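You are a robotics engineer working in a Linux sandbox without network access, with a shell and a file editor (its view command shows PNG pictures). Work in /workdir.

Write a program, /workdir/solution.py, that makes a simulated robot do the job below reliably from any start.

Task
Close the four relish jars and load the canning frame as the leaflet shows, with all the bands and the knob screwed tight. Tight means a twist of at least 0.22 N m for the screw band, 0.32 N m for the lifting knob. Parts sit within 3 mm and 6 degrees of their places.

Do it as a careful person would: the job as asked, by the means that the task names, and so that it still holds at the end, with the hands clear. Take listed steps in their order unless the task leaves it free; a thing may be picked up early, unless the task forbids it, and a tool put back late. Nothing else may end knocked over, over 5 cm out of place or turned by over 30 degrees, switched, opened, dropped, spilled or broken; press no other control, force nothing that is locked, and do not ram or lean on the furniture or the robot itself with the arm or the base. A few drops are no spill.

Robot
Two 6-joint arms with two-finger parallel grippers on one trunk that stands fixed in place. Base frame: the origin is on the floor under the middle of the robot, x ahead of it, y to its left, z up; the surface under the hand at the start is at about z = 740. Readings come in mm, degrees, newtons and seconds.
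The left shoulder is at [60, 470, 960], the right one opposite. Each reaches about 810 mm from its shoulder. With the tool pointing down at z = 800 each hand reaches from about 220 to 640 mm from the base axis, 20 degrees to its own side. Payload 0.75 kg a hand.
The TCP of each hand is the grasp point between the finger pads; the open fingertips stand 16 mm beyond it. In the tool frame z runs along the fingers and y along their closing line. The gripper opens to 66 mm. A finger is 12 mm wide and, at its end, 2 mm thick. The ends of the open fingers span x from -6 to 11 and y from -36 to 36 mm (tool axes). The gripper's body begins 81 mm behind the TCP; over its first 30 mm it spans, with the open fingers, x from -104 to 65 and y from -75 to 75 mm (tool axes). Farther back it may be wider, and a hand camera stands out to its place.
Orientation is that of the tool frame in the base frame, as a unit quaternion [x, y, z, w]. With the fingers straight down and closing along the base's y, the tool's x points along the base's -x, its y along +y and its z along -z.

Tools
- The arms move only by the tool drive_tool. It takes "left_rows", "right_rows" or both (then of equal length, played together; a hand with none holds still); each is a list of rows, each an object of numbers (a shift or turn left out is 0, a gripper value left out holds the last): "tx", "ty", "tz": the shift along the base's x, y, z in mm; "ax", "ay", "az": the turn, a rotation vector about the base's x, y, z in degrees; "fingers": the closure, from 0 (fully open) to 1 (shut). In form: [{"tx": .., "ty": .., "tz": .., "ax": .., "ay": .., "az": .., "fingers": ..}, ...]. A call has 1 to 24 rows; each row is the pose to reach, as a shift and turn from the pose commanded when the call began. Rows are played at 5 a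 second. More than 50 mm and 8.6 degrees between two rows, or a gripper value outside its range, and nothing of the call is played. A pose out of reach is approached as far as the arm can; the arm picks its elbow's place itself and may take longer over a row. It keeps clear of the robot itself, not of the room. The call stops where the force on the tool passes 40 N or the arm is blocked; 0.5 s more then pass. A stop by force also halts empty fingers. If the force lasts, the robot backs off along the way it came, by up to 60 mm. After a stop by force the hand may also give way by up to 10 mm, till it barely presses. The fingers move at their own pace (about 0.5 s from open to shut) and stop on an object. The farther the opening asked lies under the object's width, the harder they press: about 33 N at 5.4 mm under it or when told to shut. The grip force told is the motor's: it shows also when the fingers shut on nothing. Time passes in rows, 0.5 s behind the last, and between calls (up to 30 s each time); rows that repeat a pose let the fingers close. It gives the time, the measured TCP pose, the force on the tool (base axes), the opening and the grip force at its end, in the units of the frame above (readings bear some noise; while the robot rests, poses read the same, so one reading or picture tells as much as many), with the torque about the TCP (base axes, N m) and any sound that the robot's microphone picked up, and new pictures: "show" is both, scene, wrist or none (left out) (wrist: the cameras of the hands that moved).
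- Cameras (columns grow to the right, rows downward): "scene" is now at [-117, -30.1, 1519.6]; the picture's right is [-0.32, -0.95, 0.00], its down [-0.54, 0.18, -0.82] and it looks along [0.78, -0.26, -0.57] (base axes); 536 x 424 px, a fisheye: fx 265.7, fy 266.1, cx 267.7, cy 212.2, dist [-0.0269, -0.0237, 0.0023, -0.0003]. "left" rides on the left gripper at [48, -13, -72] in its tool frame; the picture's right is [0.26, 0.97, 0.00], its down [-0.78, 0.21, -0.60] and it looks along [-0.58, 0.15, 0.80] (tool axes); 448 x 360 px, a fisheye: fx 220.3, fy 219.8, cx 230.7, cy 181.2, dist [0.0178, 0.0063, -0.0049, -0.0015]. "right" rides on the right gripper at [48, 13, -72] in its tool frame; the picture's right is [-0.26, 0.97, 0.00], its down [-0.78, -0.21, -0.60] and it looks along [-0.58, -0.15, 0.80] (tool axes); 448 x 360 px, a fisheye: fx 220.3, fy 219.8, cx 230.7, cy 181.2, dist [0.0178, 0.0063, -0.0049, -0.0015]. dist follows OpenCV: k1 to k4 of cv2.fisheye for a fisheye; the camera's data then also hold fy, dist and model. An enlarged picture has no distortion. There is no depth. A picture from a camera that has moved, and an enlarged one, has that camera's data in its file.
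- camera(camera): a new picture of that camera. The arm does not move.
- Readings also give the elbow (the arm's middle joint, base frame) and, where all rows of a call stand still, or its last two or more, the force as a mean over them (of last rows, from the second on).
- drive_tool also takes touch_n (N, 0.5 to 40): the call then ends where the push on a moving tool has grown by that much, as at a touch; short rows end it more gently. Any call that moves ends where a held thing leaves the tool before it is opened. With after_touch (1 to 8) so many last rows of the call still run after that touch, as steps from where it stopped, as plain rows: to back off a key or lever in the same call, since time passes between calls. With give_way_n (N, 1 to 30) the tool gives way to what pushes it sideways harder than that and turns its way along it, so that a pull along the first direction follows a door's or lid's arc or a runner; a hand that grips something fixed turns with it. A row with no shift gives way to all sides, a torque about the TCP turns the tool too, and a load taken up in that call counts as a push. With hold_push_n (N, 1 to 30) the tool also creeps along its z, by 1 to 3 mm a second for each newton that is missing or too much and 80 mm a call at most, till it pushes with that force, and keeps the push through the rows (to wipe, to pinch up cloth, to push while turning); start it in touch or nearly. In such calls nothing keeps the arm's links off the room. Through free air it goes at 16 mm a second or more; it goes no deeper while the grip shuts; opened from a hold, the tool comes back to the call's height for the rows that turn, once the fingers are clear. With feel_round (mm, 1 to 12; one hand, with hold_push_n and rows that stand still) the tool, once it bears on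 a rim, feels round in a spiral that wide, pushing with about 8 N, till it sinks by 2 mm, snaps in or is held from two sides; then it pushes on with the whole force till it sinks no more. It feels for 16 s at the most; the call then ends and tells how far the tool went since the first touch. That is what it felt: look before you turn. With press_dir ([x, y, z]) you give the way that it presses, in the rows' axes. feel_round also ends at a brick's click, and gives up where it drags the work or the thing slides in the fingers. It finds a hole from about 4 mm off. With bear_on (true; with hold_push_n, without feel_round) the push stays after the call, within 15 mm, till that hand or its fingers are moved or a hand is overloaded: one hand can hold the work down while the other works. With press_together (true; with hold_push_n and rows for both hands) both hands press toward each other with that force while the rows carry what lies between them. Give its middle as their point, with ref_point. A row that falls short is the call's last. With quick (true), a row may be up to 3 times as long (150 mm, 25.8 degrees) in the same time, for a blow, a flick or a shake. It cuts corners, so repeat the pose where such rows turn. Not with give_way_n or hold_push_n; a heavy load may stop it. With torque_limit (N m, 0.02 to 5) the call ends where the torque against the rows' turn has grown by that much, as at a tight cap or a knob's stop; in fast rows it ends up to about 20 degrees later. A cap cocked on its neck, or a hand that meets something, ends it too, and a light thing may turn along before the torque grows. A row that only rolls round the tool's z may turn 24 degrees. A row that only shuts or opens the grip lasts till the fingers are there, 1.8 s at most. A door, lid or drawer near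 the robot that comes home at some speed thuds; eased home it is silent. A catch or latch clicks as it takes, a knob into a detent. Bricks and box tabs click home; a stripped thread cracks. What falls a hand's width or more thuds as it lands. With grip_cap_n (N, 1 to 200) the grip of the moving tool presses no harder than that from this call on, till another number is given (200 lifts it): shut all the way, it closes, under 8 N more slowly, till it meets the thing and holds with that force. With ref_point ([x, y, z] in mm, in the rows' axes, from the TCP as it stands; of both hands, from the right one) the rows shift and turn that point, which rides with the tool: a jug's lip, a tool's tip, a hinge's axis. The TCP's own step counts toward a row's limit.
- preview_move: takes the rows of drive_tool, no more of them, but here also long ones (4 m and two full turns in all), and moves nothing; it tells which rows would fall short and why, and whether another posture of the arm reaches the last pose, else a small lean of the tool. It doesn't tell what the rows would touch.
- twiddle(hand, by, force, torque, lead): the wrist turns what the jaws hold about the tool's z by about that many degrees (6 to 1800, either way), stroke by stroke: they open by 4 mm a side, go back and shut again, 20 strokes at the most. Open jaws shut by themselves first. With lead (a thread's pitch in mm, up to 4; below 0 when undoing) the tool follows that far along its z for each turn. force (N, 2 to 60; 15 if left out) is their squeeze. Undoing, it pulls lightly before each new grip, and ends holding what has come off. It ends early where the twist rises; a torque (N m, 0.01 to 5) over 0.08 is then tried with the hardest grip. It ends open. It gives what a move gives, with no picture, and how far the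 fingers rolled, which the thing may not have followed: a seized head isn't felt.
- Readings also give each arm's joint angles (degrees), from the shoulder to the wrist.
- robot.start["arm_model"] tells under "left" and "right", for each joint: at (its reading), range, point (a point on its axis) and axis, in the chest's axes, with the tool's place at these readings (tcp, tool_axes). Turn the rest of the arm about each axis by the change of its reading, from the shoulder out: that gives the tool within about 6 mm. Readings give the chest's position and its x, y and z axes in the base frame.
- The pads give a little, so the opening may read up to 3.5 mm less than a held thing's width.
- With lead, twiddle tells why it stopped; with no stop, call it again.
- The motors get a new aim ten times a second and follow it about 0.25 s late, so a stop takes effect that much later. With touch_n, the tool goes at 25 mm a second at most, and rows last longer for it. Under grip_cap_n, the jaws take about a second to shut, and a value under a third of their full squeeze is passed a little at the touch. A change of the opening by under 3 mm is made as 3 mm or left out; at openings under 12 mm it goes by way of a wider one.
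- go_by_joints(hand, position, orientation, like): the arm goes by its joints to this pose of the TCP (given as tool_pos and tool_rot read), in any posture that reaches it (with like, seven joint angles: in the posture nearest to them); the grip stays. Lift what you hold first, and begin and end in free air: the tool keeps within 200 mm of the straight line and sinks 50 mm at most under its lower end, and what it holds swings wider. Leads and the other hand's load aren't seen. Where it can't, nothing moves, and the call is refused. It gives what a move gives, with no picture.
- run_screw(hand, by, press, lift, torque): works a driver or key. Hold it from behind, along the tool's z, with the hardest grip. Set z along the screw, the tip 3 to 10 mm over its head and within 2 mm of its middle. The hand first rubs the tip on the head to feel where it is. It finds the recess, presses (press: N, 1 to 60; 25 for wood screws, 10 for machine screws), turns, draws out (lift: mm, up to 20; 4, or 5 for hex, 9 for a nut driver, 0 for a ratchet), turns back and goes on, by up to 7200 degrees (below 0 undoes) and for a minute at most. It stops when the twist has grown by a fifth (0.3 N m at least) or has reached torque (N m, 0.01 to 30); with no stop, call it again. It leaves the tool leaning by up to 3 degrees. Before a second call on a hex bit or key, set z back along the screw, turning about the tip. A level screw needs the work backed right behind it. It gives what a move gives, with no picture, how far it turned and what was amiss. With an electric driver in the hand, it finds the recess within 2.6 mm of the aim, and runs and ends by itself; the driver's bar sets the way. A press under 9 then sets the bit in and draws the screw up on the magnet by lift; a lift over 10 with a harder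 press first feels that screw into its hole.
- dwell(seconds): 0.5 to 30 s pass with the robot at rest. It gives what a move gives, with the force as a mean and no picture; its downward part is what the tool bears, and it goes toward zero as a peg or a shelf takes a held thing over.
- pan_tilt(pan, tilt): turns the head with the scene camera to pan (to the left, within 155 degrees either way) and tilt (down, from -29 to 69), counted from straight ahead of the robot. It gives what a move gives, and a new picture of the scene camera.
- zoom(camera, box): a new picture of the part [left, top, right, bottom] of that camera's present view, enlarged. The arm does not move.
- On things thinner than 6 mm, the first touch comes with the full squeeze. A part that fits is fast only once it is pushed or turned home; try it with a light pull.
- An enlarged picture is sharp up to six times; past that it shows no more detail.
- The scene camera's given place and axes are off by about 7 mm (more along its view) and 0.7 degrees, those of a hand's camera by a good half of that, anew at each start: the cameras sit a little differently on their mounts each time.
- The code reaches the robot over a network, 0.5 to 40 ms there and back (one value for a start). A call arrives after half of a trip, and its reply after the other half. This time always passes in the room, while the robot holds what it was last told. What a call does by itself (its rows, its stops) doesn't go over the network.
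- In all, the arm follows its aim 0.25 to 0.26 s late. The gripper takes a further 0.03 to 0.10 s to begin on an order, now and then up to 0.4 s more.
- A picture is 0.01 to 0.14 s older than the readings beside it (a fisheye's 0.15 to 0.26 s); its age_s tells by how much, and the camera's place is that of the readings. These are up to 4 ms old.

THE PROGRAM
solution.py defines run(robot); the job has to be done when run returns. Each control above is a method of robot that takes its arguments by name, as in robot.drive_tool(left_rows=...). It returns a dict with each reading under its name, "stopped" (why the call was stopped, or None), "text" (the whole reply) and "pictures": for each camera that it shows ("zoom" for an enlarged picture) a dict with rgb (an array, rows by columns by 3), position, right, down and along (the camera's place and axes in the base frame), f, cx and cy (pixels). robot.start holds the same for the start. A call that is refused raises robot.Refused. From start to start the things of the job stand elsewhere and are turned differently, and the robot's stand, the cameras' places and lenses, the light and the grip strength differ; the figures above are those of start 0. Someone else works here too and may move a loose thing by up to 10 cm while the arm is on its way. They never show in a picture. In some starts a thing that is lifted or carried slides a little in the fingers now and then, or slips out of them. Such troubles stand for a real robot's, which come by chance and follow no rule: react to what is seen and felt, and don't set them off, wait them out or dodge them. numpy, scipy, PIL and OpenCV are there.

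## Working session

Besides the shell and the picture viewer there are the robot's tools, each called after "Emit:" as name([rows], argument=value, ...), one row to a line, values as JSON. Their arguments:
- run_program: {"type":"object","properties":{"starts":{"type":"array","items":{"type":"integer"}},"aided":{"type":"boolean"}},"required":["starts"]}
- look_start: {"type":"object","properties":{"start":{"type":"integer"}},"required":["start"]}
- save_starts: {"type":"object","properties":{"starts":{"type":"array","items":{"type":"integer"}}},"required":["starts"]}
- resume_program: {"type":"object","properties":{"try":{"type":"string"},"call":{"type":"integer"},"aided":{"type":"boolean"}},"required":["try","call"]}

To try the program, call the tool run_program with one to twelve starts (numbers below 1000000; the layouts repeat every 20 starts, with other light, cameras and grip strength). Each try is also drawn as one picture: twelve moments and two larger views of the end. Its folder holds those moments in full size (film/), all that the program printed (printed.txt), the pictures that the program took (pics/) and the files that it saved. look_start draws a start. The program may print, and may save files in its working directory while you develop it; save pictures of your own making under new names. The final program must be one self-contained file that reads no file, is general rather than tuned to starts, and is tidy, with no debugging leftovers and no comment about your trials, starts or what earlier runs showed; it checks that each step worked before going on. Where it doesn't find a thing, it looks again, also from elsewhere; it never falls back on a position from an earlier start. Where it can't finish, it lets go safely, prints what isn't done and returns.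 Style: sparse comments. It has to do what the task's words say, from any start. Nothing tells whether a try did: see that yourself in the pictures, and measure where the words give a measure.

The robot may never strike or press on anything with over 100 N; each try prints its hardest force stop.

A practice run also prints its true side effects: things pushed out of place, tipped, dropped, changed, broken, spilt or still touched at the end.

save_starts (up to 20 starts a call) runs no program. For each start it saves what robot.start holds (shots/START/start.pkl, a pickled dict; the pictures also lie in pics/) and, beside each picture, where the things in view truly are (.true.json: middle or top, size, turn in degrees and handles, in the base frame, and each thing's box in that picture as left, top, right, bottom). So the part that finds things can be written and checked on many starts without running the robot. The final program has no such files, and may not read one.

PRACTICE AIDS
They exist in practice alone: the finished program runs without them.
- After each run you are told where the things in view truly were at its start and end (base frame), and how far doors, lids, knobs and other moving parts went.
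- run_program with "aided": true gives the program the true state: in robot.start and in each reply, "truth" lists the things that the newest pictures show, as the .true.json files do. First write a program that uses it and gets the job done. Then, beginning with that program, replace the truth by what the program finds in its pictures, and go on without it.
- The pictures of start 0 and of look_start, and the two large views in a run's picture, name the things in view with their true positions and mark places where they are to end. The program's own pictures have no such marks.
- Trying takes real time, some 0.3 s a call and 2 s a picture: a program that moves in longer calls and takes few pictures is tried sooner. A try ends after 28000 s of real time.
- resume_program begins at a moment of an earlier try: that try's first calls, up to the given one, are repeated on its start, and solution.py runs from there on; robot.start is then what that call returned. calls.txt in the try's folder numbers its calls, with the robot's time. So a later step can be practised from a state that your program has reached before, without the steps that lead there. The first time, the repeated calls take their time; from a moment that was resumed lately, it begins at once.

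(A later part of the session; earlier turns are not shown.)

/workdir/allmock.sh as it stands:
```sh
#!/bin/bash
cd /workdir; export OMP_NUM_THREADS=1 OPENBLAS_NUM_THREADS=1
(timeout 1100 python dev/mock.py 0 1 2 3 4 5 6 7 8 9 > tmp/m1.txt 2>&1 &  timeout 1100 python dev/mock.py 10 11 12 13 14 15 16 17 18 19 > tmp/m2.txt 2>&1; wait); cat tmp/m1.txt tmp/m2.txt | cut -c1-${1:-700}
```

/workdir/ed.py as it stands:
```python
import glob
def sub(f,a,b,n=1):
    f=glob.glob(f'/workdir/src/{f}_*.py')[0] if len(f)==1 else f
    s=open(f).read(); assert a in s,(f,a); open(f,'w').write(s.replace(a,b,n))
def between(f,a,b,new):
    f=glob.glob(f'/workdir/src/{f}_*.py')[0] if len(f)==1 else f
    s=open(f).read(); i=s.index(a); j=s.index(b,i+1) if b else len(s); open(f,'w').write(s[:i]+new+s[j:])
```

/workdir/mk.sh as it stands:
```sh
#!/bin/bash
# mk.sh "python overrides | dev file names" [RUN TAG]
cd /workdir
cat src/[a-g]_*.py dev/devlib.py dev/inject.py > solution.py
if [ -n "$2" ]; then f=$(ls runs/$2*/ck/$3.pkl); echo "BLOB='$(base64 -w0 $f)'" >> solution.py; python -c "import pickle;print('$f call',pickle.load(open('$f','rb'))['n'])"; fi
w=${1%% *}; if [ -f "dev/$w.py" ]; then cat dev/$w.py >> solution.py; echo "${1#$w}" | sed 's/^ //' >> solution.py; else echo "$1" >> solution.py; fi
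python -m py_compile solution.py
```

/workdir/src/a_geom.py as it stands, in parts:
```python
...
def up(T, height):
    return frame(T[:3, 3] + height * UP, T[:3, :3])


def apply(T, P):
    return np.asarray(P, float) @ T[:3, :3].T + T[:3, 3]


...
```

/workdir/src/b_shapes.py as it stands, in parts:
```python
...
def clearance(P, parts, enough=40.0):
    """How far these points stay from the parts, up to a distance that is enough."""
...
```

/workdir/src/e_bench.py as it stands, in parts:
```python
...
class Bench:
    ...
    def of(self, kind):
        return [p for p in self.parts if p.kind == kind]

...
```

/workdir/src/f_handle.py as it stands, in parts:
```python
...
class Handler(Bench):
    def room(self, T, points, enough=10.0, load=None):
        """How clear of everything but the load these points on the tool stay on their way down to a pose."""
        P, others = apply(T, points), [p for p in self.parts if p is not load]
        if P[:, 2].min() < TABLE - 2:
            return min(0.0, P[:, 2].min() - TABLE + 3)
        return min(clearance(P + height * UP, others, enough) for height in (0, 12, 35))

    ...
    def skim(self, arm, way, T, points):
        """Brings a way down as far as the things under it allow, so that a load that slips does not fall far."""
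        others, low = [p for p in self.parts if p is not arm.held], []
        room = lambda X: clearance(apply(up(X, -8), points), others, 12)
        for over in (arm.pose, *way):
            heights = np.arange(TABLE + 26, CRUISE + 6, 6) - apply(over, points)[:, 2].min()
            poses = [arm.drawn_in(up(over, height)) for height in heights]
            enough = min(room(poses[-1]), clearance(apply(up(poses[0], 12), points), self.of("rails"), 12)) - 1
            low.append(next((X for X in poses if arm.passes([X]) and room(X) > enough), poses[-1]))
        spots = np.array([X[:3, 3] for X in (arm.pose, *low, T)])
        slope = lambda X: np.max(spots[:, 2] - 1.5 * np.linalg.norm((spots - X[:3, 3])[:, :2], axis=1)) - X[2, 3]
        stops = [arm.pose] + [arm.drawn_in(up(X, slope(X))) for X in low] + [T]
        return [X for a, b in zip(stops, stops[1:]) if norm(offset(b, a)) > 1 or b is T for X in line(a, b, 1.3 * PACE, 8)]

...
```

```bash
cd /workdir && export OMP_NUM_THREADS=1; python dev/mock.py 19 2>&1 | tail -8 | cut -c1-400
```

```text
fetch band [ 567.44 -370.31  740.  ] right False Grasp(facing=np.int64(15), lean=0, roll=0, around=14.999215234805101)
fetch band [355.45 -94.   740.  ] left True Grasp(facing=np.int64(-60), lean=20, roll=0, around=-74.99999999999999)
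fetch cross [ 570.02 -166.07  740.  ] right False Grasp(facing=np.int64(45), lean=20, roll=0, around=88.12383319270423)
fetch cross [459.66  30.72 740.  ] left True Grasp(facing=np.int64(0), lean=10, roll=0, around=45.0)
HIT cross 22 37 [590.15 213.44 849.17] [588.93 213.5  825.3 ] [('band', array([550.97, 284.41, 811.5 ]), 5), ('lid', array([550.97, 284.41, 816.  ]), 5)]
fetch knob [ 455.47 -478.02  740.  ] right False Grasp(facing=np.int64(-180), lean=25, roll=180, around=179.98341342335198)
fetch knob [442.29  66.36 740.  ] left True Grasp(facing=np.int64(-45), lean=0, roll=0, around=90.0)
19 [374.  96.] 30s sw480,420,545,560,400,500 sw480,420,520,560,400,500 DRAGl15>605 p10 DRAGl10>504 j0 j0 DRAGl0>475 j0 j0 r0 r0 r0 rL25 r0 r0 l20 lR0 l20 lR0 l20 lR0 l20 bR10 b15 bR0 b20 bR0 b20 bR0 b20 cR20 c10 ?hit:band-5:travel/sight_from kR25 k0 [513. 328.]
```

```bash
cd /workdir && export OMP_NUM_THREADS=1; cat > tmp/e1.py <<'E'
from ed import *
sub('f','''            enough = min(room(poses[-1]), clearance(apply(up(poses[0], 12), points), self.of("rails"), 12)) - 1
''','''            by_leaflet = clearance(apply(up(poses[0], 12), points), self.of("rails"), 12)
            enough = min(room(poses[-1]), max(7, by_leaflet)) - 1
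''')
E
PYTHONPATH=. python tmp/e1.py; ./allmock.sh 330 2>&1 | tail -24 | sed -E 's/sw[0-9,]+ //g' | awk '{o=$1" "$4; for(i=5;i<=NF;i++) if($i ~ /[?!^]|FAIL/) o=o" "$i; print o, $(NF-2)}'
```

```text
0 64s k0
1 61s k0
2 58s k0
3 49s k0
4 41s k0
5 29s k0
6 27s k0
7 39s k0
8 71s k0
9 60s k0
10 27s k0
11 32s k0
12 31s ^high:jar k0
13 28s ^high:jar k0
14 36s k0
15 48s k0
16 34s k0
17 57s k0
18 52s k0
19 31s k0
```

```bash
cd /workdir && rm -rf tmp/src_080 && cp -r src tmp/src_080 && ./mk.sh "G['max']=16" && df -h /workdir | tail -1
```

```text
/dev/vda        252G  8.5G   73G  11% /
```

Emit:
run_program(starts=[160,161,162,163,164,165,167,168,169,172,177,179], aided=true)

```text
start 160: the program ran to its end; ended at 2457 s after 1884 calls; force stops 1, the hardest at 40 N; side effects: none; picture: runs/080_start160/film.png
truly, at the start (base frame, mm): canning frame base middle [576.0, -3.0, 799.0], turned -94.0 degrees; jar spacer plate middle [566.0, 228.0, 765.0], turned 8.0 degrees; corn relish jar middle [645.0, 394.0, 778.0], turned 3.0 degrees; sealing ring middle [405.0, 196.0, 746.0], turned -91.0 degrees; jar lid middle [409.0, -175.0, 746.0], turned -101.0 degrees; corn relish jar middle [524.0, 382.0, 778.0], turned -29.0 degrees; sealing ring middle [401.0, 89.0, 747.0], turned -90.0 degrees; jar lid middle [419.0, -286.0, 746.0], turned -86.0 degrees; corn relish jar middle [419.0, 412.0, 778.0], turned -178.0 degrees; sealing ring middle [429.0, -4.0, 750.0], turned -94.0 degrees; jar lid middle [654.0, -449.0, 746.0], turned 117.0 degrees; corn relish jar middle [729.0, 354.0, 778.0], turned 92.0 degrees; sealing ring middle [407.0, -88.0, 746.0], turned -92.0 degrees; jar lid middle [399.0, -519.0, 746.0], turned -151.0 degrees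; hold-down cross middle [618.0, -231.0, 749.0], turned -93.0 degrees; screw band middle [500.0, -150.0, 749.0], turned 108.0 degrees
truly, at the end (base frame, mm): canning frame base middle [469.0, 345.0, 799.0], turned -101.0 degrees; jar spacer plate middle [469.0, 344.0, 771.0], turned -12.0 degrees; corn relish jar middle [502.0, 296.0, 784.0], turned 152.0 degrees; sealing ring middle [501.0, 297.0, 820.0], turned 84.0 degrees; jar lid middle [501.0, 296.0, 822.0], turned 72.0 degrees; corn relish jar middle [438.0, 393.0, 784.0], turned 124.0 degrees; sealing ring middle [422.0, 312.0, 820.0], turned 30.0 degrees; jar lid middle [422.0, 312.0, 822.0], turned 128.0 degrees; corn relish jar middle [421.0, 312.0, 784.0], turned -6.0 degrees; sealing ring middle [438.0, 394.0, 820.0], turned 102.0 degrees; sealing ring middle [519.0, 377.0, 820.0], turned 51.0 degrees; jar lid middle [519.0, 377.0, 822.0], turned 174.0 degrees; hold-down cross middle [470.0, 345.0, 839.0], turned -101.0 degrees; screw band middle [502.0, 296.0, 821.0], turned -161.0 degrees; screw band middle [421.0, 312.0, 821.0], turned 152.0 degrees; screw band middle [438.0, 393.0, 821.0], turned 168.0 degrees
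416 trouble the fingers missed the ring
555 trouble stopped in row 4 (left hand): the force on the tool passed its limit at 40 N (the readings are from after the stop); the commanded pose is now the measured one
582 trouble the ring is not where it was
last knob1 real 3277

start 161: the program ran to its end; ended at 2794 s after 2206 calls; force stops 1, the hardest at 40 N; side effects: none; picture: runs/080_start161/film.png
truly, at the start (base frame, mm): canning frame base middle [569.0, -65.0, 799.0], turned 173.0 degrees; jar spacer plate middle [606.0, 143.0, 765.0], turned -91.0 degrees; corn relish jar middle [685.0, 301.0, 778.0], turned 83.0 degrees; sealing ring middle [453.0, 145.0, 746.0], turned -110.0 degrees; jar lid middle [406.0, -210.0, 746.0], turned 161.0 degrees; corn relish jar middle [556.0, 288.0, 778.0], turned 78.0 degrees; sealing ring middle [404.0, 22.0, 748.0], turned -88.0 degrees; jar lid middle [602.0, -497.0, 746.0], turned 77.0 degrees; corn relish jar middle [557.0, 378.0, 778.0], turned 162.0 degrees; sealing ring middle [419.0, -42.0, 750.0], turned -90.0 degrees; jar lid middle [404.0, -369.0, 746.0], turned -84.0 degrees; corn relish jar middle [461.0, 252.0, 778.0], turned 85.0 degrees; sealing ring middle [426.0, -136.0, 747.0], turned -87.0 degrees; jar lid middle [474.0, -460.0, 746.0], turned -26.0 degrees; hold-down cross middle [628.0, -252.0, 749.0], turned -96.0 degrees; screw band middle [508.0, -225.0, 749.0], turned 78.0 degrees
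truly, at the end (base frame, mm): canning frame base middle [504.0, 327.0, 799.0], turned 171.0 degrees; jar spacer plate middle [504.0, 327.0, 771.0], turned -99.0 degrees; corn relish jar middle [551.0, 360.0, 784.0], turned -96.0 degrees; sealing ring middle [471.0, 374.0, 820.0], turned 33.0 degrees; jar lid middle [471.0, 374.0, 822.0], turned -9.0 degrees; corn relish jar middle [456.0, 293.0, 784.0], turned -135.0 degrees; sealing ring middle [552.0, 361.0, 820.0], turned 107.0 degrees; corn relish jar middle [539.0, 280.0, 784.0], turned -30.0 degrees; sealing ring middle [540.0, 280.0, 820.0], turned 128.0 degrees; jar lid middle [552.0, 361.0, 822.0], turned -161.0 degrees; corn relish jar middle [471.0, 374.0, 784.0], turned -103.0 degrees; sealing ring middle [456.0, 293.0, 820.0], turned 31.0 degrees; jar lid middle [540.0, 280.0, 822.0], turned -141.0 degrees; hold-down cross middle [504.0, 328.0, 839.0], turned -99.0 degrees; screw band middle [471.0, 374.0, 821.0], turned 175.0 degrees; screw band middle [539.0, 280.0, 821.0], turned -122.0 degrees
122 trouble the plate does not sit as it should
456 trouble stopped in row 1 (left hand): the force on the tool passed its limit at 40 N (the readings are from after the stop); the commanded pose is now the measured one
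616 trouble the fingers met something above the ring
638 trouble the fingers met something above the ring
660 trouble the fingers met something above the ring
840 trouble stopped in row 4 (left hand): the held thing left the tool; the commanded pose is now the measured one
947 trouble stopped in row 4 (left hand): the held thing left the tool; the commanded pose is now the measured one
996 trouble the lid does not sit as it should
last knob1 real 3544

start 162: the program ran to its end; ended at 2381 s after 1843 calls; force stops 0; side effects: none; picture: runs/080_start162/film.png
truly, at the start (base frame, mm): canning frame base middle [556.0, -20.0, 799.0], turned -95.0 degrees; jar spacer plate middle [578.0, 177.0, 765.0], turned -83.0 degrees; corn relish jar middle [726.0, 339.0, 778.0], turned 140.0 degrees; sealing ring middle [430.0, 224.0, 742.0], turned -100.0 degrees; jar lid middle [405.0, -494.0, 746.0], turned -99.0 degrees; corn relish jar middle [495.0, 443.0, 778.0], turned 149.0 degrees; sealing ring middle [425.0, 87.0, 750.0], turned -90.0 degrees; jar lid middle [526.0, -505.0, 746.0], turned 17.0 degrees; corn relish jar middle [603.0, 322.0, 778.0], turned -8.0 degrees; sealing ring middle [425.0, 9.0, 750.0], turned -90.0 degrees; jar lid middle [439.0, -377.0, 746.0], turned 67.0 degrees; corn relish jar middle [417.0, 334.0, 778.0], turned -170.0 degrees; sealing ring middle [423.0, -66.0, 750.0], turned -84.0 degrees; jar lid middle [490.0, -254.0, 746.0], turned 4.0 degrees; hold-down cross middle [630.0, -230.0, 749.0], turned -90.0 degrees; screw band middle [403.0, -171.0, 749.0], turned -19.0 degrees
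truly, at the end (base frame, mm): canning frame base middle [514.0, 378.0, 799.0], turned -88.0 degrees; jar spacer plate middle [513.0, 377.0, 771.0], turned -178.0 degrees; sealing ring middle [470.0, 418.0, 820.0], turned 53.0 degrees; jar lid middle [475.0, 335.0, 822.0], turned -179.0 degrees; corn relish jar middle [557.0, 338.0, 784.0], turned 70.0 degrees; sealing ring middle [557.0, 339.0, 820.0], turned 52.0 degrees; jar lid middle [554.0, 420.0, 822.0], turned -52.0 degrees; corn relish jar middle [475.0, 334.0, 784.0], turned -178.0 degrees; sealing ring middle [475.0, 335.0, 820.0], turned 45.0 degrees; jar lid middle [556.0, 339.0, 822.0], turned -18.0 degrees; corn relish jar middle [471.0, 417.0, 784.0], turned -37.0 degrees; sealing ring middle [553.0, 420.0, 820.0], turned 146.0 degrees; jar lid middle [471.0, 418.0, 822.0], turned -173.0 degrees; hold-down cross middle [514.0, 378.0, 839.0], turned -87.0 degrees; screw band middle [471.0, 417.0, 821.0], turned 8.0 degrees; screw band middle [557.0, 338.0, 821.0], turned 28.0 degrees
81 trouble the plate can't be placed as it is held
last knob1 real 3196

start 163: the program ran to its end; ended at 2563 s after 2031 calls; force stops 0; side effects: none; picture: runs/080_start163/film.png
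truly, at the start (base frame, mm): canning frame base middle [614.0, 28.0, 799.0], turned -91.0 degrees; jar spacer plate middle [606.0, 242.0, 765.0], turned -96.0 degrees; corn relish jar middle [742.0, 272.0, 778.0], turned 84.0 degrees; sealing ring middle [422.0, 270.0, 742.0], turned -91.0 degrees; jar lid middle [412.0, -107.0, 746.0], turned -50.0 degrees; corn relish jar middle [523.0, 503.0, 778.0], turned 55.0 degrees; sealing ring middle [430.0, 163.0, 750.0], turned -91.0 degrees; jar lid middle [410.0, -211.0, 746.0], turned -44.0 degrees; corn relish jar middle [631.0, 430.0, 778.0], turned 70.0 degrees; sealing ring middle [463.0, 65.0, 742.0], turned -94.0 degrees; jar lid middle [425.0, -310.0, 746.0], turned 160.0 degrees; corn relish jar middle [428.0, 436.0, 778.0], turned -165.0 degrees; sealing ring middle [425.0, -22.0, 750.0], turned -86.0 degrees; jar lid middle [629.0, -325.0, 746.0], turned 93.0 degrees; hold-down cross middle [621.0, -144.0, 749.0], turned -89.0 degrees; screw band middle [497.0, -114.0, 749.0], turned 76.0 degrees
truly, at the end (base frame, mm): canning frame base middle [524.0, 438.0, 799.0], turned -81.0 degrees; jar spacer plate middle [524.0, 438.0, 771.0], turned -81.0 degrees; sealing ring middle [477.0, 472.0, 820.0], turned -176.0 degrees; jar lid middle [476.0, 472.0, 822.0], turned 144.0 degrees; corn relish jar middle [491.0, 390.0, 784.0], turned -124.0 degrees; sealing ring middle [572.0, 404.0, 820.0], turned 113.0 degrees; jar lid middle [572.0, 404.0, 822.0], turned 147.0 degrees; corn relish jar middle [572.0, 404.0, 784.0], turned -168.0 degrees; sealing ring middle [558.0, 484.0, 820.0], turned 101.0 degrees; jar lid middle [559.0, 485.0, 822.0], turned 84.0 degrees; corn relish jar middle [477.0, 471.0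, 784.0], turned -11.0 degrees; sealing ring middle [491.0, 391.0, 820.0], turned 162.0 degrees; jar lid middle [491.0, 390.0, 822.0], turned -41.0 degrees; hold-down cross middle [525.0, 438.0, 839.0], turned 10.0 degrees; screw band middle [477.0, 471.0, 821.0], turned 161.0 degrees; screw band middle [572.0, 404.0, 821.0], turned 154.0 degrees
118 trouble the plate can't be placed as it is held
179 trouble the plate does not sit as it should
246 trouble stopped in row 24 (left hand): the held thing left the tool; the commanded pose is now the measured one
393 trouble the jar does not sit as it should
565 trouble stopped in row 5 (left hand): the held thing left the tool; the commanded pose is now the measured one
last knob1 real 3411

start 164: the program ran to its end; ended at 2337 s after 1893 calls; force stops 1, the hardest at 40 N; side effects: none; picture: runs/080_start164/film.png
truly, at the start (base frame, mm): canning frame base middle [605.0, 70.0, 799.0], turned -90.0 degrees; jar spacer plate middle [578.0, 262.0, 765.0], turned -95.0 degrees; corn relish jar middle [752.0, 353.0, 778.0], turned 116.0 degrees; sealing ring middle [426.0, 260.0, 750.0], turned -101.0 degrees; jar lid middle [705.0, -297.0, 746.0], turned 180.0 degrees; corn relish jar middle [673.0, 523.0, 778.0], turned -173.0 degrees; sealing ring middle [404.0, 183.0, 748.0], turned -87.0 degrees; jar lid middle [496.0, -141.0, 746.0], turned 95.0 degrees; corn relish jar middle [439.0, 446.0, 778.0], turned 119.0 degrees; sealing ring middle [422.0, 94.0, 750.0], turned -88.0 degrees; jar lid middle [418.0, -388.0, 746.0], turned 93.0 degrees; corn relish jar middle [554.0, 450.0, 778.0], turned -135.0 degrees; sealing ring middle [425.0, 31.0, 750.0], turned -90.0 degrees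; jar lid middle [415.0, -218.0, 746.0], turned -95.0 degrees; hold-down cross middle [620.0, -116.0, 749.0], turned -89.0 degrees; screw band middle [616.0, -323.0, 749.0], turned -36.0 degrees
truly, at the end (base frame, mm): canning frame base middle [519.0, 413.0, 799.0], turned -89.0 degrees; jar spacer plate middle [519.0, 414.0, 771.0], turned -89.0 degrees; sealing ring middle [562.0, 373.0, 820.0], turned -29.0 degrees; corn relish jar middle [562.0, 373.0, 784.0], turned -61.0 degrees; sealing ring middle [477.0, 453.0, 820.0], turned 46.0 degrees; jar lid middle [562.0, 372.0, 822.0], turned -84.0 degrees; corn relish jar middle [477.0, 453.0, 784.0], turned -107.0 degrees; sealing ring middle [560.0, 455.0, 820.0], turned -179.0 degrees; jar lid middle [479.0, 372.0, 822.0], turned 88.0 degrees; corn relish jar middle [479.0, 372.0, 784.0], turned -20.0 degrees; sealing ring middle [479.0, 372.0, 820.0], turned -1.0 degrees; jar lid middle [477.0, 454.0, 822.0], turned -173.0 degrees; hold-down cross middle [520.0, 414.0, 839.0], turned 3.0 degrees; screw band middle [479.0, 372.0, 821.0], turned 27.0 degrees; screw band middle [562.0, 373.0, 821.0], turned -49.0 degrees; screw band middle [477.0, 453.0, 821.0], turned -145.0 degrees
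186 trouble the jar is not where it was
last knob1 real 3274

start 165: the program ran to its end; ended at 2117 s after 1700 calls; force stops 0; side effects: none; picture: runs/080_start165/film.png
truly, at the start (base frame, mm): canning frame base middle [577.0, 134.0, 799.0], turned -98.0 degrees; jar spacer plate middle [595.0, 333.0, 765.0], turned -93.0 degrees; corn relish jar middle [641.0, 476.0, 778.0], turned 145.0 degrees; sealing ring middle [426.0, 301.0, 750.0], turned -91.0 degrees; jar lid middle [595.0, -231.0, 746.0], turned -33.0 degrees; corn relish jar middle [609.0, 600.0, 778.0], turned 152.0 degrees; sealing ring middle [427.0, 223.0, 750.0], turned -89.0 degrees; jar lid middle [411.0, -31.0, 746.0], turned -126.0 degrees; corn relish jar middle [429.0, 390.0, 778.0], turned -114.0 degrees; sealing ring middle [423.0, 158.0, 750.0], turned -93.0 degrees; jar lid middle [597.0, -331.0, 746.0], turned 40.0 degrees; corn relish jar middle [542.0, 483.0, 778.0], turned -174.0 degrees; sealing ring middle [404.0, 77.0, 748.0], turned -93.0 degrees; jar lid middle [412.0, -176.0, 746.0], turned 177.0 degrees; hold-down cross middle [626.0, -102.0, 749.0], turned -93.0 degrees; screw band middle [498.0, -18.0, 749.0], turned 79.0 degrees
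truly, at the end (base frame, mm): canning frame base middle [521.0, 471.0, 799.0], turned -78.0 degrees; jar spacer plate middle [520.0, 471.0, 771.0], turned -79.0 degrees; corn relish jar middle [570.0, 439.0, 784.0], turned 163.0 degrees; sealing ring middle [490.0, 422.0, 820.0], turned 60.0 degrees; jar lid middle [570.0, 439.0, 822.0], turned 143.0 degrees; corn relish jar middle [553.0, 519.0, 784.0], turned -75.0 degrees; sealing ring middle [472.0, 503.0, 820.0], turned -47.0 degrees; jar lid middle [490.0, 422.0, 822.0], turned 49.0 degrees; corn relish jar middle [490.0, 422.0, 784.0], turned 53.0 degrees; sealing ring middle [570.0, 439.0, 820.0], turned 19.0 degrees; corn relish jar middle [472.0, 503.0, 784.0], turned -148.0 degrees; sealing ring middle [553.0, 519.0, 820.0], turned -23.0 degrees; jar lid middle [472.0, 503.0, 822.0], turned -138.0 degrees; hold-down cross middle [521.0, 471.0, 839.0], turned 11.0 degrees; screw band middle [490.0, 422.0, 821.0], turned 130.0 degrees; screw band middle [472.0, 503.0, 821.0], turned 78.0 degrees
630 trouble the lid is not where it was
last knob1 real 3088

start 167: the program ran to its end; ended at 2497 s after 2081 calls; force stops 1, the hardest at 41 N; side effects: none; picture: runs/080_start167/film.png
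truly, at the start (base frame, mm): canning frame base middle [582.0, 68.0, 799.0], turned -109.0 degrees; jar spacer plate middle [612.0, 299.0, 765.0], turned -87.0 degrees; corn relish jar middle [737.0, 431.0, 778.0], turned -175.0 degrees; sealing ring middle [439.0, 318.0, 742.0], turned -87.0 degrees; jar lid middle [395.0, -87.0, 746.0], turned 64.0 degrees; corn relish jar middle [437.0, 517.0, 778.0], turned 26.0 degrees; sealing ring middle [447.0, 227.0, 748.0], turned -88.0 degrees; jar lid middle [492.0, -294.0, 746.0], turned 84.0 degrees; corn relish jar middle [442.0, 405.0, 778.0], turned 39.0 degrees; sealing ring middle [408.0, 110.0, 749.0], turned -87.0 degrees; jar lid middle [420.0, -264.0, 746.0], turned -74.0 degrees; corn relish jar middle [679.0, 532.0, 778.0], turned -92.0 degrees; sealing ring middle [403.0, 6.0, 746.0], turned -95.0 degrees; jar lid middle [443.0, -389.0, 746.0], turned -91.0 degrees; hold-down cross middle [628.0, -132.0, 749.0], turned -85.0 degrees; screw band middle [723.0, -309.0, 749.0], turned 158.0 degrees
truly, at the end (base frame, mm): canning frame base middle [526.0, 439.0, 799.0], turned -113.0 degrees; jar spacer plate middle [526.0, 439.0, 771.0], turned -113.0 degrees; corn relish jar middle [548.0, 385.0, 784.0], turned -175.0 degrees; sealing ring middle [580.0, 460.0, 820.0], turned 72.0 degrees; jar lid middle [580.0, 460.0, 822.0], turned -105.0 degrees; corn relish jar middle [472.0, 417.0, 784.0], turned 153.0 degrees; sealing ring middle [504.0, 493.0, 820.0], turned 104.0 degrees; jar lid middle [473.0, 417.0, 822.0], turned -111.0 degrees; corn relish jar middle [505.0, 493.0, 784.0], turned 152.0 degrees; sealing ring middle [473.0, 417.0, 820.0], turned 120.0 degrees; jar lid middle [504.0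, 494.0, 822.0], turned 78.0 degrees; sealing ring middle [547.0, 385.0, 820.0], turned -25.0 degrees; jar lid middle [547.0, 385.0, 822.0], turned 85.0 degrees; hold-down cross middle [527.0, 439.0, 839.0], turned -23.0 degrees; screw band middle [472.0, 417.0, 821.0], turned -119.0 degrees; screw band middle [581.0, 460.0, 821.0], turned -176.0 degrees
last knob1 real 3712

start 168: the program ran to its end; ended at 2977 s after 2461 calls; force stops 2, the hardest at 41 N; side effects: none; picture: runs/080_start168/film.png
truly, at the start (base frame, mm): canning frame base middle [591.0, -68.0, 799.0], turned -86.0 degrees; jar spacer plate middle [576.0, 154.0, 765.0], turned -79.0 degrees; corn relish jar middle [487.0, 307.0, 778.0], turned 37.0 degrees; sealing ring middle [424.0, 157.0, 747.0], turned -89.0 degrees; jar lid middle [430.0, -292.0, 746.0], turned -80.0 degrees; corn relish jar middle [636.0, 338.0, 778.0], turned -53.0 degrees; sealing ring middle [427.0, 46.0, 750.0], turned -94.0 degrees; jar lid middle [485.0, -410.0, 746.0], turned 166.0 degrees; corn relish jar middle [733.0, 304.0, 778.0], turned 26.0 degrees; sealing ring middle [425.0, -41.0, 750.0], turned -90.0 degrees; jar lid middle [393.0, -395.0, 746.0], turned 54.0 degrees; corn relish jar middle [400.0, 301.0, 778.0], turned -172.0 degrees; sealing ring middle [405.0, -137.0, 746.0], turned -91.0 degrees; jar lid middle [619.0, -577.0, 746.0], turned -69.0 degrees; hold-down cross middle [624.0, -258.0, 749.0], turned -83.0 degrees; screw band middle [503.0, -221.0, 749.0], turned 94.0 degrees
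truly, at the end (base frame, mm): canning frame base middle [501.0, 292.0, 799.0], turned -91.0 degrees; jar spacer plate middle [501.0, 292.0, 771.0], turned 179.0 degrees; corn relish jar middle [460.0, 334.0, 784.0], turned 46.0 degrees; sealing ring middle [541.0, 251.0, 820.0], turned 56.0 degrees; jar lid middle [541.0, 251.0, 822.0], turned 109.0 degrees; corn relish jar middle [541.0, 250.0, 784.0], turned 2.0 degrees; sealing ring middle [458.0, 252.0, 820.0], turned -170.0 degrees; jar lid middle [460.0, 334.0, 822.0], turned -132.0 degrees; sealing ring middle [460.0, 334.0, 820.0], turned -75.0 degrees; jar lid middle [458.0, 252.0, 822.0], turned -44.0 degrees; corn relish jar middle [458.0, 252.0, 784.0], turned 31.0 degrees; sealing ring middle [544.0, 332.0, 820.0], turned 132.0 degrees; hold-down cross middle [501.0, 292.0, 839.0], turned -92.0 degrees; screw band middle [541.0, 250.0, 821.0], turned 143.0 degrees; screw band middle [544.0, 332.0, 821.0], turned -40.0 degrees; screw band middle [458.0, 252.0, 821.0], turned -100.0 degrees
592 trouble stopped in row 17 (left hand): the held thing left the tool; the commanded pose is now the measured one
2192 trouble the fingers met something above the cross
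last knob1 real 4347

start 169: the program ran to its end; ended at 2330 s after 1807 calls; force stops 0; side effects: none; picture: runs/080_start169/film.png
truly, at the start (base frame, mm): canning frame base middle [584.0, -16.0, 799.0], turned -95.0 degrees; jar spacer plate middle [607.0, 175.0, 765.0], turned -89.0 degrees; corn relish jar middle [701.0, 411.0, 778.0], turned -49.0 degrees; sealing ring middle [442.0, 209.0, 746.0], turned -91.0 degrees; jar lid middle [430.0, -381.0, 746.0], turned -112.0 degrees; corn relish jar middle [460.0, 327.0, 778.0], turned -12.0 degrees; sealing ring middle [447.0, 82.0, 748.0], turned -92.0 degrees; jar lid middle [413.0, -300.0, 746.0], turned 52.0 degrees; corn relish jar middle [471.0, 440.0, 778.0], turned -162.0 degrees; sealing ring middle [424.0, 15.0, 750.0], turned -85.0 degrees; jar lid middle [718.0, -506.0, 746.0], turned 117.0 degrees; corn relish jar middle [585.0, 425.0, 778.0], turned -91.0 degrees; sealing ring middle [425.0, -52.0, 750.0], turned -93.0 degrees; jar lid middle [598.0, -494.0, 746.0], turned 34.0 degrees; hold-down cross middle [631.0, -220.0, 749.0], turned -91.0 degrees; screw band middle [414.0, -168.0, 749.0], turned 52.0 degrees
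truly, at the end (base frame, mm): canning frame base middle [511.0, 357.0, 799.0], turned -94.0 degrees; jar spacer plate middle [511.0, 356.0, 771.0], turned -94.0 degrees; sealing ring middle [473.0, 400.0, 820.0], turned 122.0 degrees; jar lid middle [556.0, 395.0, 822.0], turned 46.0 degrees; corn relish jar middle [473.0, 399.0, 784.0], turned 134.0 degrees; sealing ring middle [556.0, 395.0, 820.0], turned -26.0 degrees; jar lid middle [474.0, 400.0, 822.0], turned 166.0 degrees; corn relish jar middle [467.0, 318.0, 784.0], turned -19.0 degrees; sealing ring middle [467.0, 318.0, 820.0], turned -142.0 degrees; corn relish jar middle [550.0, 311.0, 784.0], turned 160.0 degrees; sealing ring middle [550.0, 311.0, 820.0], turned 113.0 degrees; jar lid middle [467.0, 318.0, 822.0], turned -144.0 degrees; hold-down cross middle [512.0, 357.0, 839.0], turned -94.0 degrees; screw band middle [473.0, 399.0, 821.0], turned 103.0 degrees; screw band middle [556.0, 395.0, 821.0], turned -131.0 degrees; screw band middle [550.0, 311.0, 821.0], turned 133.0 degrees
last knob1 real 3199

start 172: the program ran to its end; ended at 2213 s after 1723 calls; force stops 0; side effects: none; picture: runs/080_start172/film.png
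truly, at the start (base frame, mm): canning frame base middle [492.0, -42.0, 799.0], turned -93.0 degrees; jar spacer plate middle [502.0, 187.0, 765.0], turned -88.0 degrees; corn relish jar middle [562.0, 329.0, 778.0], turned 175.0 degrees; sealing ring middle [361.0, 185.0, 746.0], turned -116.0 degrees; jar lid middle [333.0, -177.0, 746.0], turned 1.0 degrees; corn relish jar middle [454.0, 447.0, 778.0], turned -49.0 degrees; sealing ring middle [320.0, 98.0, 750.0], turned -87.0 degrees; jar lid middle [287.0, -306.0, 746.0], turned -123.0 degrees; corn relish jar middle [312.0, 342.0, 778.0], turned -8.0 degrees; sealing ring middle [325.0, 9.0, 750.0], turned -90.0 degrees; jar lid middle [379.0, -378.0, 746.0], turned -6.0 degrees; corn relish jar middle [453.0, 338.0, 778.0], turned 142.0 degrees; sealing ring middle [332.0, -96.0, 747.0], turned -86.0 degrees; jar lid middle [329.0, -459.0, 746.0], turned -23.0 degrees; hold-down cross middle [530.0, -230.0, 749.0], turned -90.0 degrees; screw band middle [413.0, -201.0, 749.0], turned 75.0 degrees
truly, at the end (base frame, mm): canning frame base middle [496.0, 321.0, 799.0], turned -132.0 degrees; jar spacer plate middle [496.0, 321.0, 771.0], turned -133.0 degrees; corn relish jar middle [555.0, 323.0, 784.0], turned -15.0 degrees; sealing ring middle [493.0, 378.0, 820.0], turned 53.0 degrees; corn relish jar middle [498.0, 261.0, 784.0], turned -85.0 degrees; sealing ring middle [555.0, 323.0, 820.0], turned 129.0 degrees; corn relish jar middle [438.0, 318.0, 784.0], turned 119.0 degrees; jar lid middle [438.0, 318.0, 822.0], turned 162.0 degrees; corn relish jar middle [494.0, 379.0, 784.0], turned -108.0 degrees; hold-down cross middle [496.0, 321.0, 839.0], turned -133.0 degrees; screw band middle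 [494.0, 379.0, 821.0], turned 161.0 degrees; screw band middle [555.0, 323.0, 821.0], turned -31.0 degrees; screw band middle [438.0, 318.0, 821.0], turned -157.0 degrees; screw band middle [498.0, 261.0, 821.0], turned -53.0 degrees; lifting knob middle [496.0, 321.0, 861.0], turned -135.0 degrees; napkin middle [257.0, -728.0, 758.0], its own corners [[298.0, -706.0, 741.0], [353.0, -766.0, 741.0], [272.0, -817.0, 741.0], [146.0, -640.0, 741.0]], 29% lying open
219 trouble the jar is not where it was
323 trouble the base is not where it was
last knob1 real 3131

start 177: the program ran to its end; ended at 2358 s after 1879 calls; force stops 0; side effects: none; picture: runs/080_start177/film.png
truly, at the start (base frame, mm): canning frame base middle [611.0, -22.0, 799.0], turned -88.0 degrees; jar spacer plate middle [581.0, 173.0, 765.0], turned -6.0 degrees; corn relish jar middle [490.0, 315.0, 778.0], turned -94.0 degrees; sealing ring middle [407.0, 167.0, 749.0], turned -91.0 degrees; jar lid middle [497.0, -221.0, 746.0], turned -85.0 degrees; corn relish jar middle [735.0, 312.0, 778.0], turned 172.0 degrees; sealing ring middle [445.0, 86.0, 748.0], turned -84.0 degrees; jar lid middle [405.0, -146.0, 746.0], turned -128.0 degrees; corn relish jar middle [575.0, 330.0, 778.0], turned -178.0 degrees; sealing ring middle [442.0, 19.0, 749.0], turned -91.0 degrees; jar lid middle [402.0, -317.0, 746.0], turned -62.0 degrees; corn relish jar middle [388.0, 306.0, 778.0], turned 71.0 degrees; sealing ring middle [445.0, -65.0, 748.0], turned -84.0 degrees; jar lid middle [404.0, -490.0, 746.0], turned 94.0 degrees; hold-down cross middle [630.0, -230.0, 749.0], turned -90.0 degrees; screw band middle [713.0, -397.0, 749.0], turned 31.0 degrees
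truly, at the end (base frame, mm): canning frame base middle [514.0, 329.0, 799.0], turned -88.0 degrees; jar spacer plate middle [513.0, 329.0, 771.0], turned -89.0 degrees; corn relish jar middle [472.0, 369.0, 784.0], turned 49.0 degrees; sealing ring middle [556.0, 289.0, 820.0], turned 69.0 degrees; jar lid middle [471.0, 370.0, 822.0], turned 67.0 degrees; sealing ring middle [471.0, 369.0, 820.0], turned 84.0 degrees; jar lid middle [556.0, 290.0, 822.0], turned 22.0 degrees; corn relish jar middle [473.0, 288.0, 784.0], turned -40.0 degrees; sealing ring middle [553.0, 372.0, 820.0], turned 161.0 degrees; jar lid middle [554.0, 371.0, 822.0], turned 79.0 degrees; corn relish jar middle [556.0, 289.0, 784.0], turned -154.0 degrees; sealing ring middle [473.0, 288.0, 820.0], turned 34.0 degrees; jar lid middle [473.0, 287.0, 822.0], turned -135.0 degrees; hold-down cross middle [514.0, 330.0, 839.0], turned -88.0 degrees; screw band middle [472.0, 369.0, 821.0], turned 148.0 degrees; screw band middle [473.0, 288.0, 821.0], turned -46.0 degrees
last knob1 real 3197

start 179: the program ran to its end; ended at 2089 s after 1669 calls; force stops 1, the hardest at 40 N; side effects: none; picture: runs/080_start179/film.png
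truly, at the start (base frame, mm): canning frame base middle [510.0, 23.0, 799.0], turned -94.0 degrees; jar spacer plate middle [549.0, 231.0, 765.0], turned -96.0 degrees; corn relish jar middle [507.0, 491.0, 778.0], turned -171.0 degrees; sealing ring middle [349.0, 259.0, 746.0], turned -76.0 degrees; jar lid middle [375.0, -102.0, 746.0], turned 2.0 degrees; corn relish jar middle [620.0, 440.0, 778.0], turned -118.0 degrees; sealing ring middle [379.0, 160.0, 750.0], turned -94.0 degrees; jar lid middle [373.0, -204.0, 746.0], turned -78.0 degrees; corn relish jar middle [525.0, 379.0, 778.0], turned 31.0 degrees; sealing ring middle [372.0, 65.0, 750.0], turned -87.0 degrees; jar lid middle [446.0, -202.0, 746.0], turned -90.0 degrees; corn relish jar middle [432.0, 377.0, 778.0], turned -96.0 degrees; sealing ring middle [375.0, -1.0, 750.0], turned -85.0 degrees; jar lid middle [362.0, -412.0, 746.0], turned -67.0 degrees; hold-down cross middle [567.0, -170.0, 749.0], turned -88.0 degrees; screw band middle [447.0, -122.0, 749.0], turned 83.0 degrees
truly, at the end (base frame, mm): canning frame base middle [502.0, 324.0, 799.0], turned -100.0 degrees; jar spacer plate middle [501.0, 323.0, 771.0], turned -100.0 degrees; corn relish jar middle [535.0, 276.0, 784.0], turned -26.0 degrees; sealing ring middle [468.0, 372.0, 820.0], turned 41.0 degrees; jar lid middle [468.0, 372.0, 822.0], turned 113.0 degrees; corn relish jar middle [550.0, 355.0, 784.0], turned 82.0 degrees; sealing ring middle [454.0, 290.0, 820.0], turned 27.0 degrees; jar lid middle [535.0, 276.0, 822.0], turned 114.0 degrees; corn relish jar middle [454.0, 290.0, 784.0], turned 174.0 degrees; jar lid middle [455.0, 289.0, 822.0], turned 63.0 degrees; corn relish jar middle [469.0, 372.0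, 784.0], turned -22.0 degrees; sealing ring middle [549.0, 355.0, 820.0], turned 58.0 degrees; jar lid middle [549.0, 355.0, 822.0], turned 160.0 degrees; hold-down cross middle [502.0, 324.0, 839.0], turned -10.0 degrees; screw band middle [469.0, 372.0, 821.0], turned 87.0 degrees; screw band middle [454.0, 290.0, 821.0], turned 76.0 degrees
last knob1 real 2967
```

```bash
cd /workdir; for d in runs/080_*; do echo "${d#runs/080_} $(grep JUDGE $d/log.txt | tail -1 | sed -E 's/jars\/plate[^|]*\|//; s/\.0//g' | cut -c1-330)"; echo "    tight: $(grep '\] tight' $d/log.txt | awk '{printf "%s ", $3}')"; done
```

```text
start160 [1884] JUDGE jars/base 1.1 1.4 0.6 2 |  plate 1 z771 t0 y-1 | cross 1 z839 t0 y0 | ring 1.4/z820/t0 1/z820/t0 1/z820/t0 0/z820/t0 | lid 1/z822/t0 0/z822/t0 1/z822/t0 0/z822/t0 | band 0/z821/t0/a47
    tight: 0.33 0.34 0.33 0.33 0.05 0.07 0.05 0.64 
start161 [2206] JUDGE jars/base 1.1 1.1 0.9 1.1 |  plate 0 z771 t0 y0 | cross 1 z839 t0 y0 | ring 1.4/z820/t0 0/z820/t0 1/z820/t0 0/z820/t0 | lid 1.4/z822/t0 0/z822/t0 1/z822/t0 0/z822/t0 | band 0/z821/t0/a-82
    tight: 0.33 0.35 0.37 0.33 0.04 0.04 0.04 0.9 
start162 [1843] JUDGE jars/base 0.7 0.7 1.7 0.8 |  plate 1.4 z771 t0 y0 | cross 0 z839 t0 y1 | ring 0/z820/t0 1/z820/t0 1/z820/t0 1.4/z820/t0 | lid 1/z822/t0 1.4/z822/t0 1/z822/t0 1/z822/t0 | band 0/z821/t0/a45
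    tight: 0.33 0.34 0.36 0.34 0.04 0.07 0.05 0.78 
start163 [2031] JUDGE jars/base 0.9 1.5 1.1 1.1 |  plate 0 z771 t0 y0 | cross 1 z839 t0 y1 | ring 1.4/z820/t0 1/z820/t0 0/z820/t0 1/z820/t0 | lid 0/z822/t0 0/z822/t0 0/z822/t0 1.4/z822/t0 | band 0/z821/t0/a172
    tight: 0.35 0.33 0.33 0.34 0.09 0.07 0.06 0.8 
start164 [1893] JUDGE jars/base 0.8 1.3 0.4 0.8 |  plate 1 z771 t0 y0 | cross 1.4 z839 t0 y2 | ring 0/z820/t0 0/z820/t0 0/z820/t0 0/z820/t0 | lid 1.4/z822/t0 1/z822/t0 1/z822/t0 0/z822/t0 | band 0/z821/t0/a47
    tight: 0.32 0.34 0.32 0.28 0.33 0.01 0.04 0.03 0.6 
start165 [1700] JUDGE jars/base 0.6 0.8 0.7 0.6 |  plate 1 z771 t0 y-1 | cross 0 z839 t0 y-1 | ring 0/z820/t0 0/z820/t0 0/z820/t0 0/z820/t0 | lid 0/z822/t0 0/z822/t0 0/z822/t0 0/z822/t0 | band 0/z821/t0/a77
    tight: 0.31 0.28 0.28 0.29 0.3 0.35 -0.01 0.01 -0.03 0.46 
start167 [2081] JUDGE jars/base 0.4 0.4 0.8 1.4 |  plate 0 z771 t0 y0 | cross 1 z839 t0 y0 | ring 1/z820/t0 1/z820/t0 1/z820/t0 1/z820/t0 | lid 1/z822/t0 1/z822/t0 1.4/z822/t0 1/z822/t0 | band 0/z821/t0/a88
    tight: 0.19 0.29 0.29 0.26 0.28 0.28 0.28 0.28 0.28 0.27 0.27 0.27 0.27 0.03 0.07 0.05 0.69 
start168 [2461] JUDGE jars/base 0.8 0.4 1.3 1.3 |  plate 0 z771 t0 y0 | cross 0 z839 t0 y-1 | ring 0/z820/t0 1/z820/t0 0/z820/t0 0/z820/t0 | lid 0/z822/t0 1/z822/t0 0/z822/t0 0/z822/t0 | band 0/z821/t0/a141
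    tight: 0.18 0.21 0.23 0.26 0.26 0.21 0.3 0.25 0.26 0.26 0.26 0.26 0.26 0.26 0.27 0.14 0.29 0.29 0.05 0.06 0.08 0.88 
start169 [1807] JUDGE jars/base 1.2 1.8 1 2.4 |  plate 1 z771 t0 y0 | cross 1 z839 t0 y0 | ring 0/z820/t0 1/z820/t0 0/z820/t0 0/z820/t0 | lid 0/z822/t0 1.4/z822/t0 0/z822/t0 0/z822/t0 | band 0/z821/t0/a-31
    tight: 0.33 0.33 0.33 0.33 0.09 0.06 0.08 0.84 
start172 [1723] JUDGE jars/base 1.5 2.3 0.1 1 |  plate 0 z771 t0 y-1 | cross 0 z839 t0 y-1 | ring 0/z820/t0 0/z820/t0 1.4/z820/t0 | lid 0/z822/t0 0/z822/t0 0/z822/t0 1/z822/t0 | band 0/z821/t0/a-16 0/z821/t0/a-91
    tight: 0.35 0.35 0.34 0.28 0.29 0.33 0.02 0.07 0.02 0.75 
start177 [1879] JUDGE jars/base 0.6 0.6 2 0.6 |  plate 1 z771 t0 y-1 | cross 1 z839 t0 y0 | ring 1/z820/t0 1.4/z820/t0 0/z820/t0 0/z820/t0 | lid 1.4/z822/t0 0/z822/t0 1/z822/t0 1/z822/t0 | band 0/z821/t0/a99
    tight: 0.34 0.33 0.32 0.36 0.05 0.05 0.08 0.91 
start179 [1669] JUDGE jars/base 0.6 2.3 0.9 0.6 |  plate 1.4 z771 t0 y0 | cross 0 z839 t0 y0 | ring 1/z820/t0 0/z820/t0 1/z820/t0 | lid 0/z822/t0 1/z822/t0 1.4/z822/t0 1/z822/t0 | band 0/z821/t0/a-98 0/z821/t0/a109
    tight: 0.3 0.3 0.34 0.33 0.36 0.06 0.03 0.05 0.8 
```

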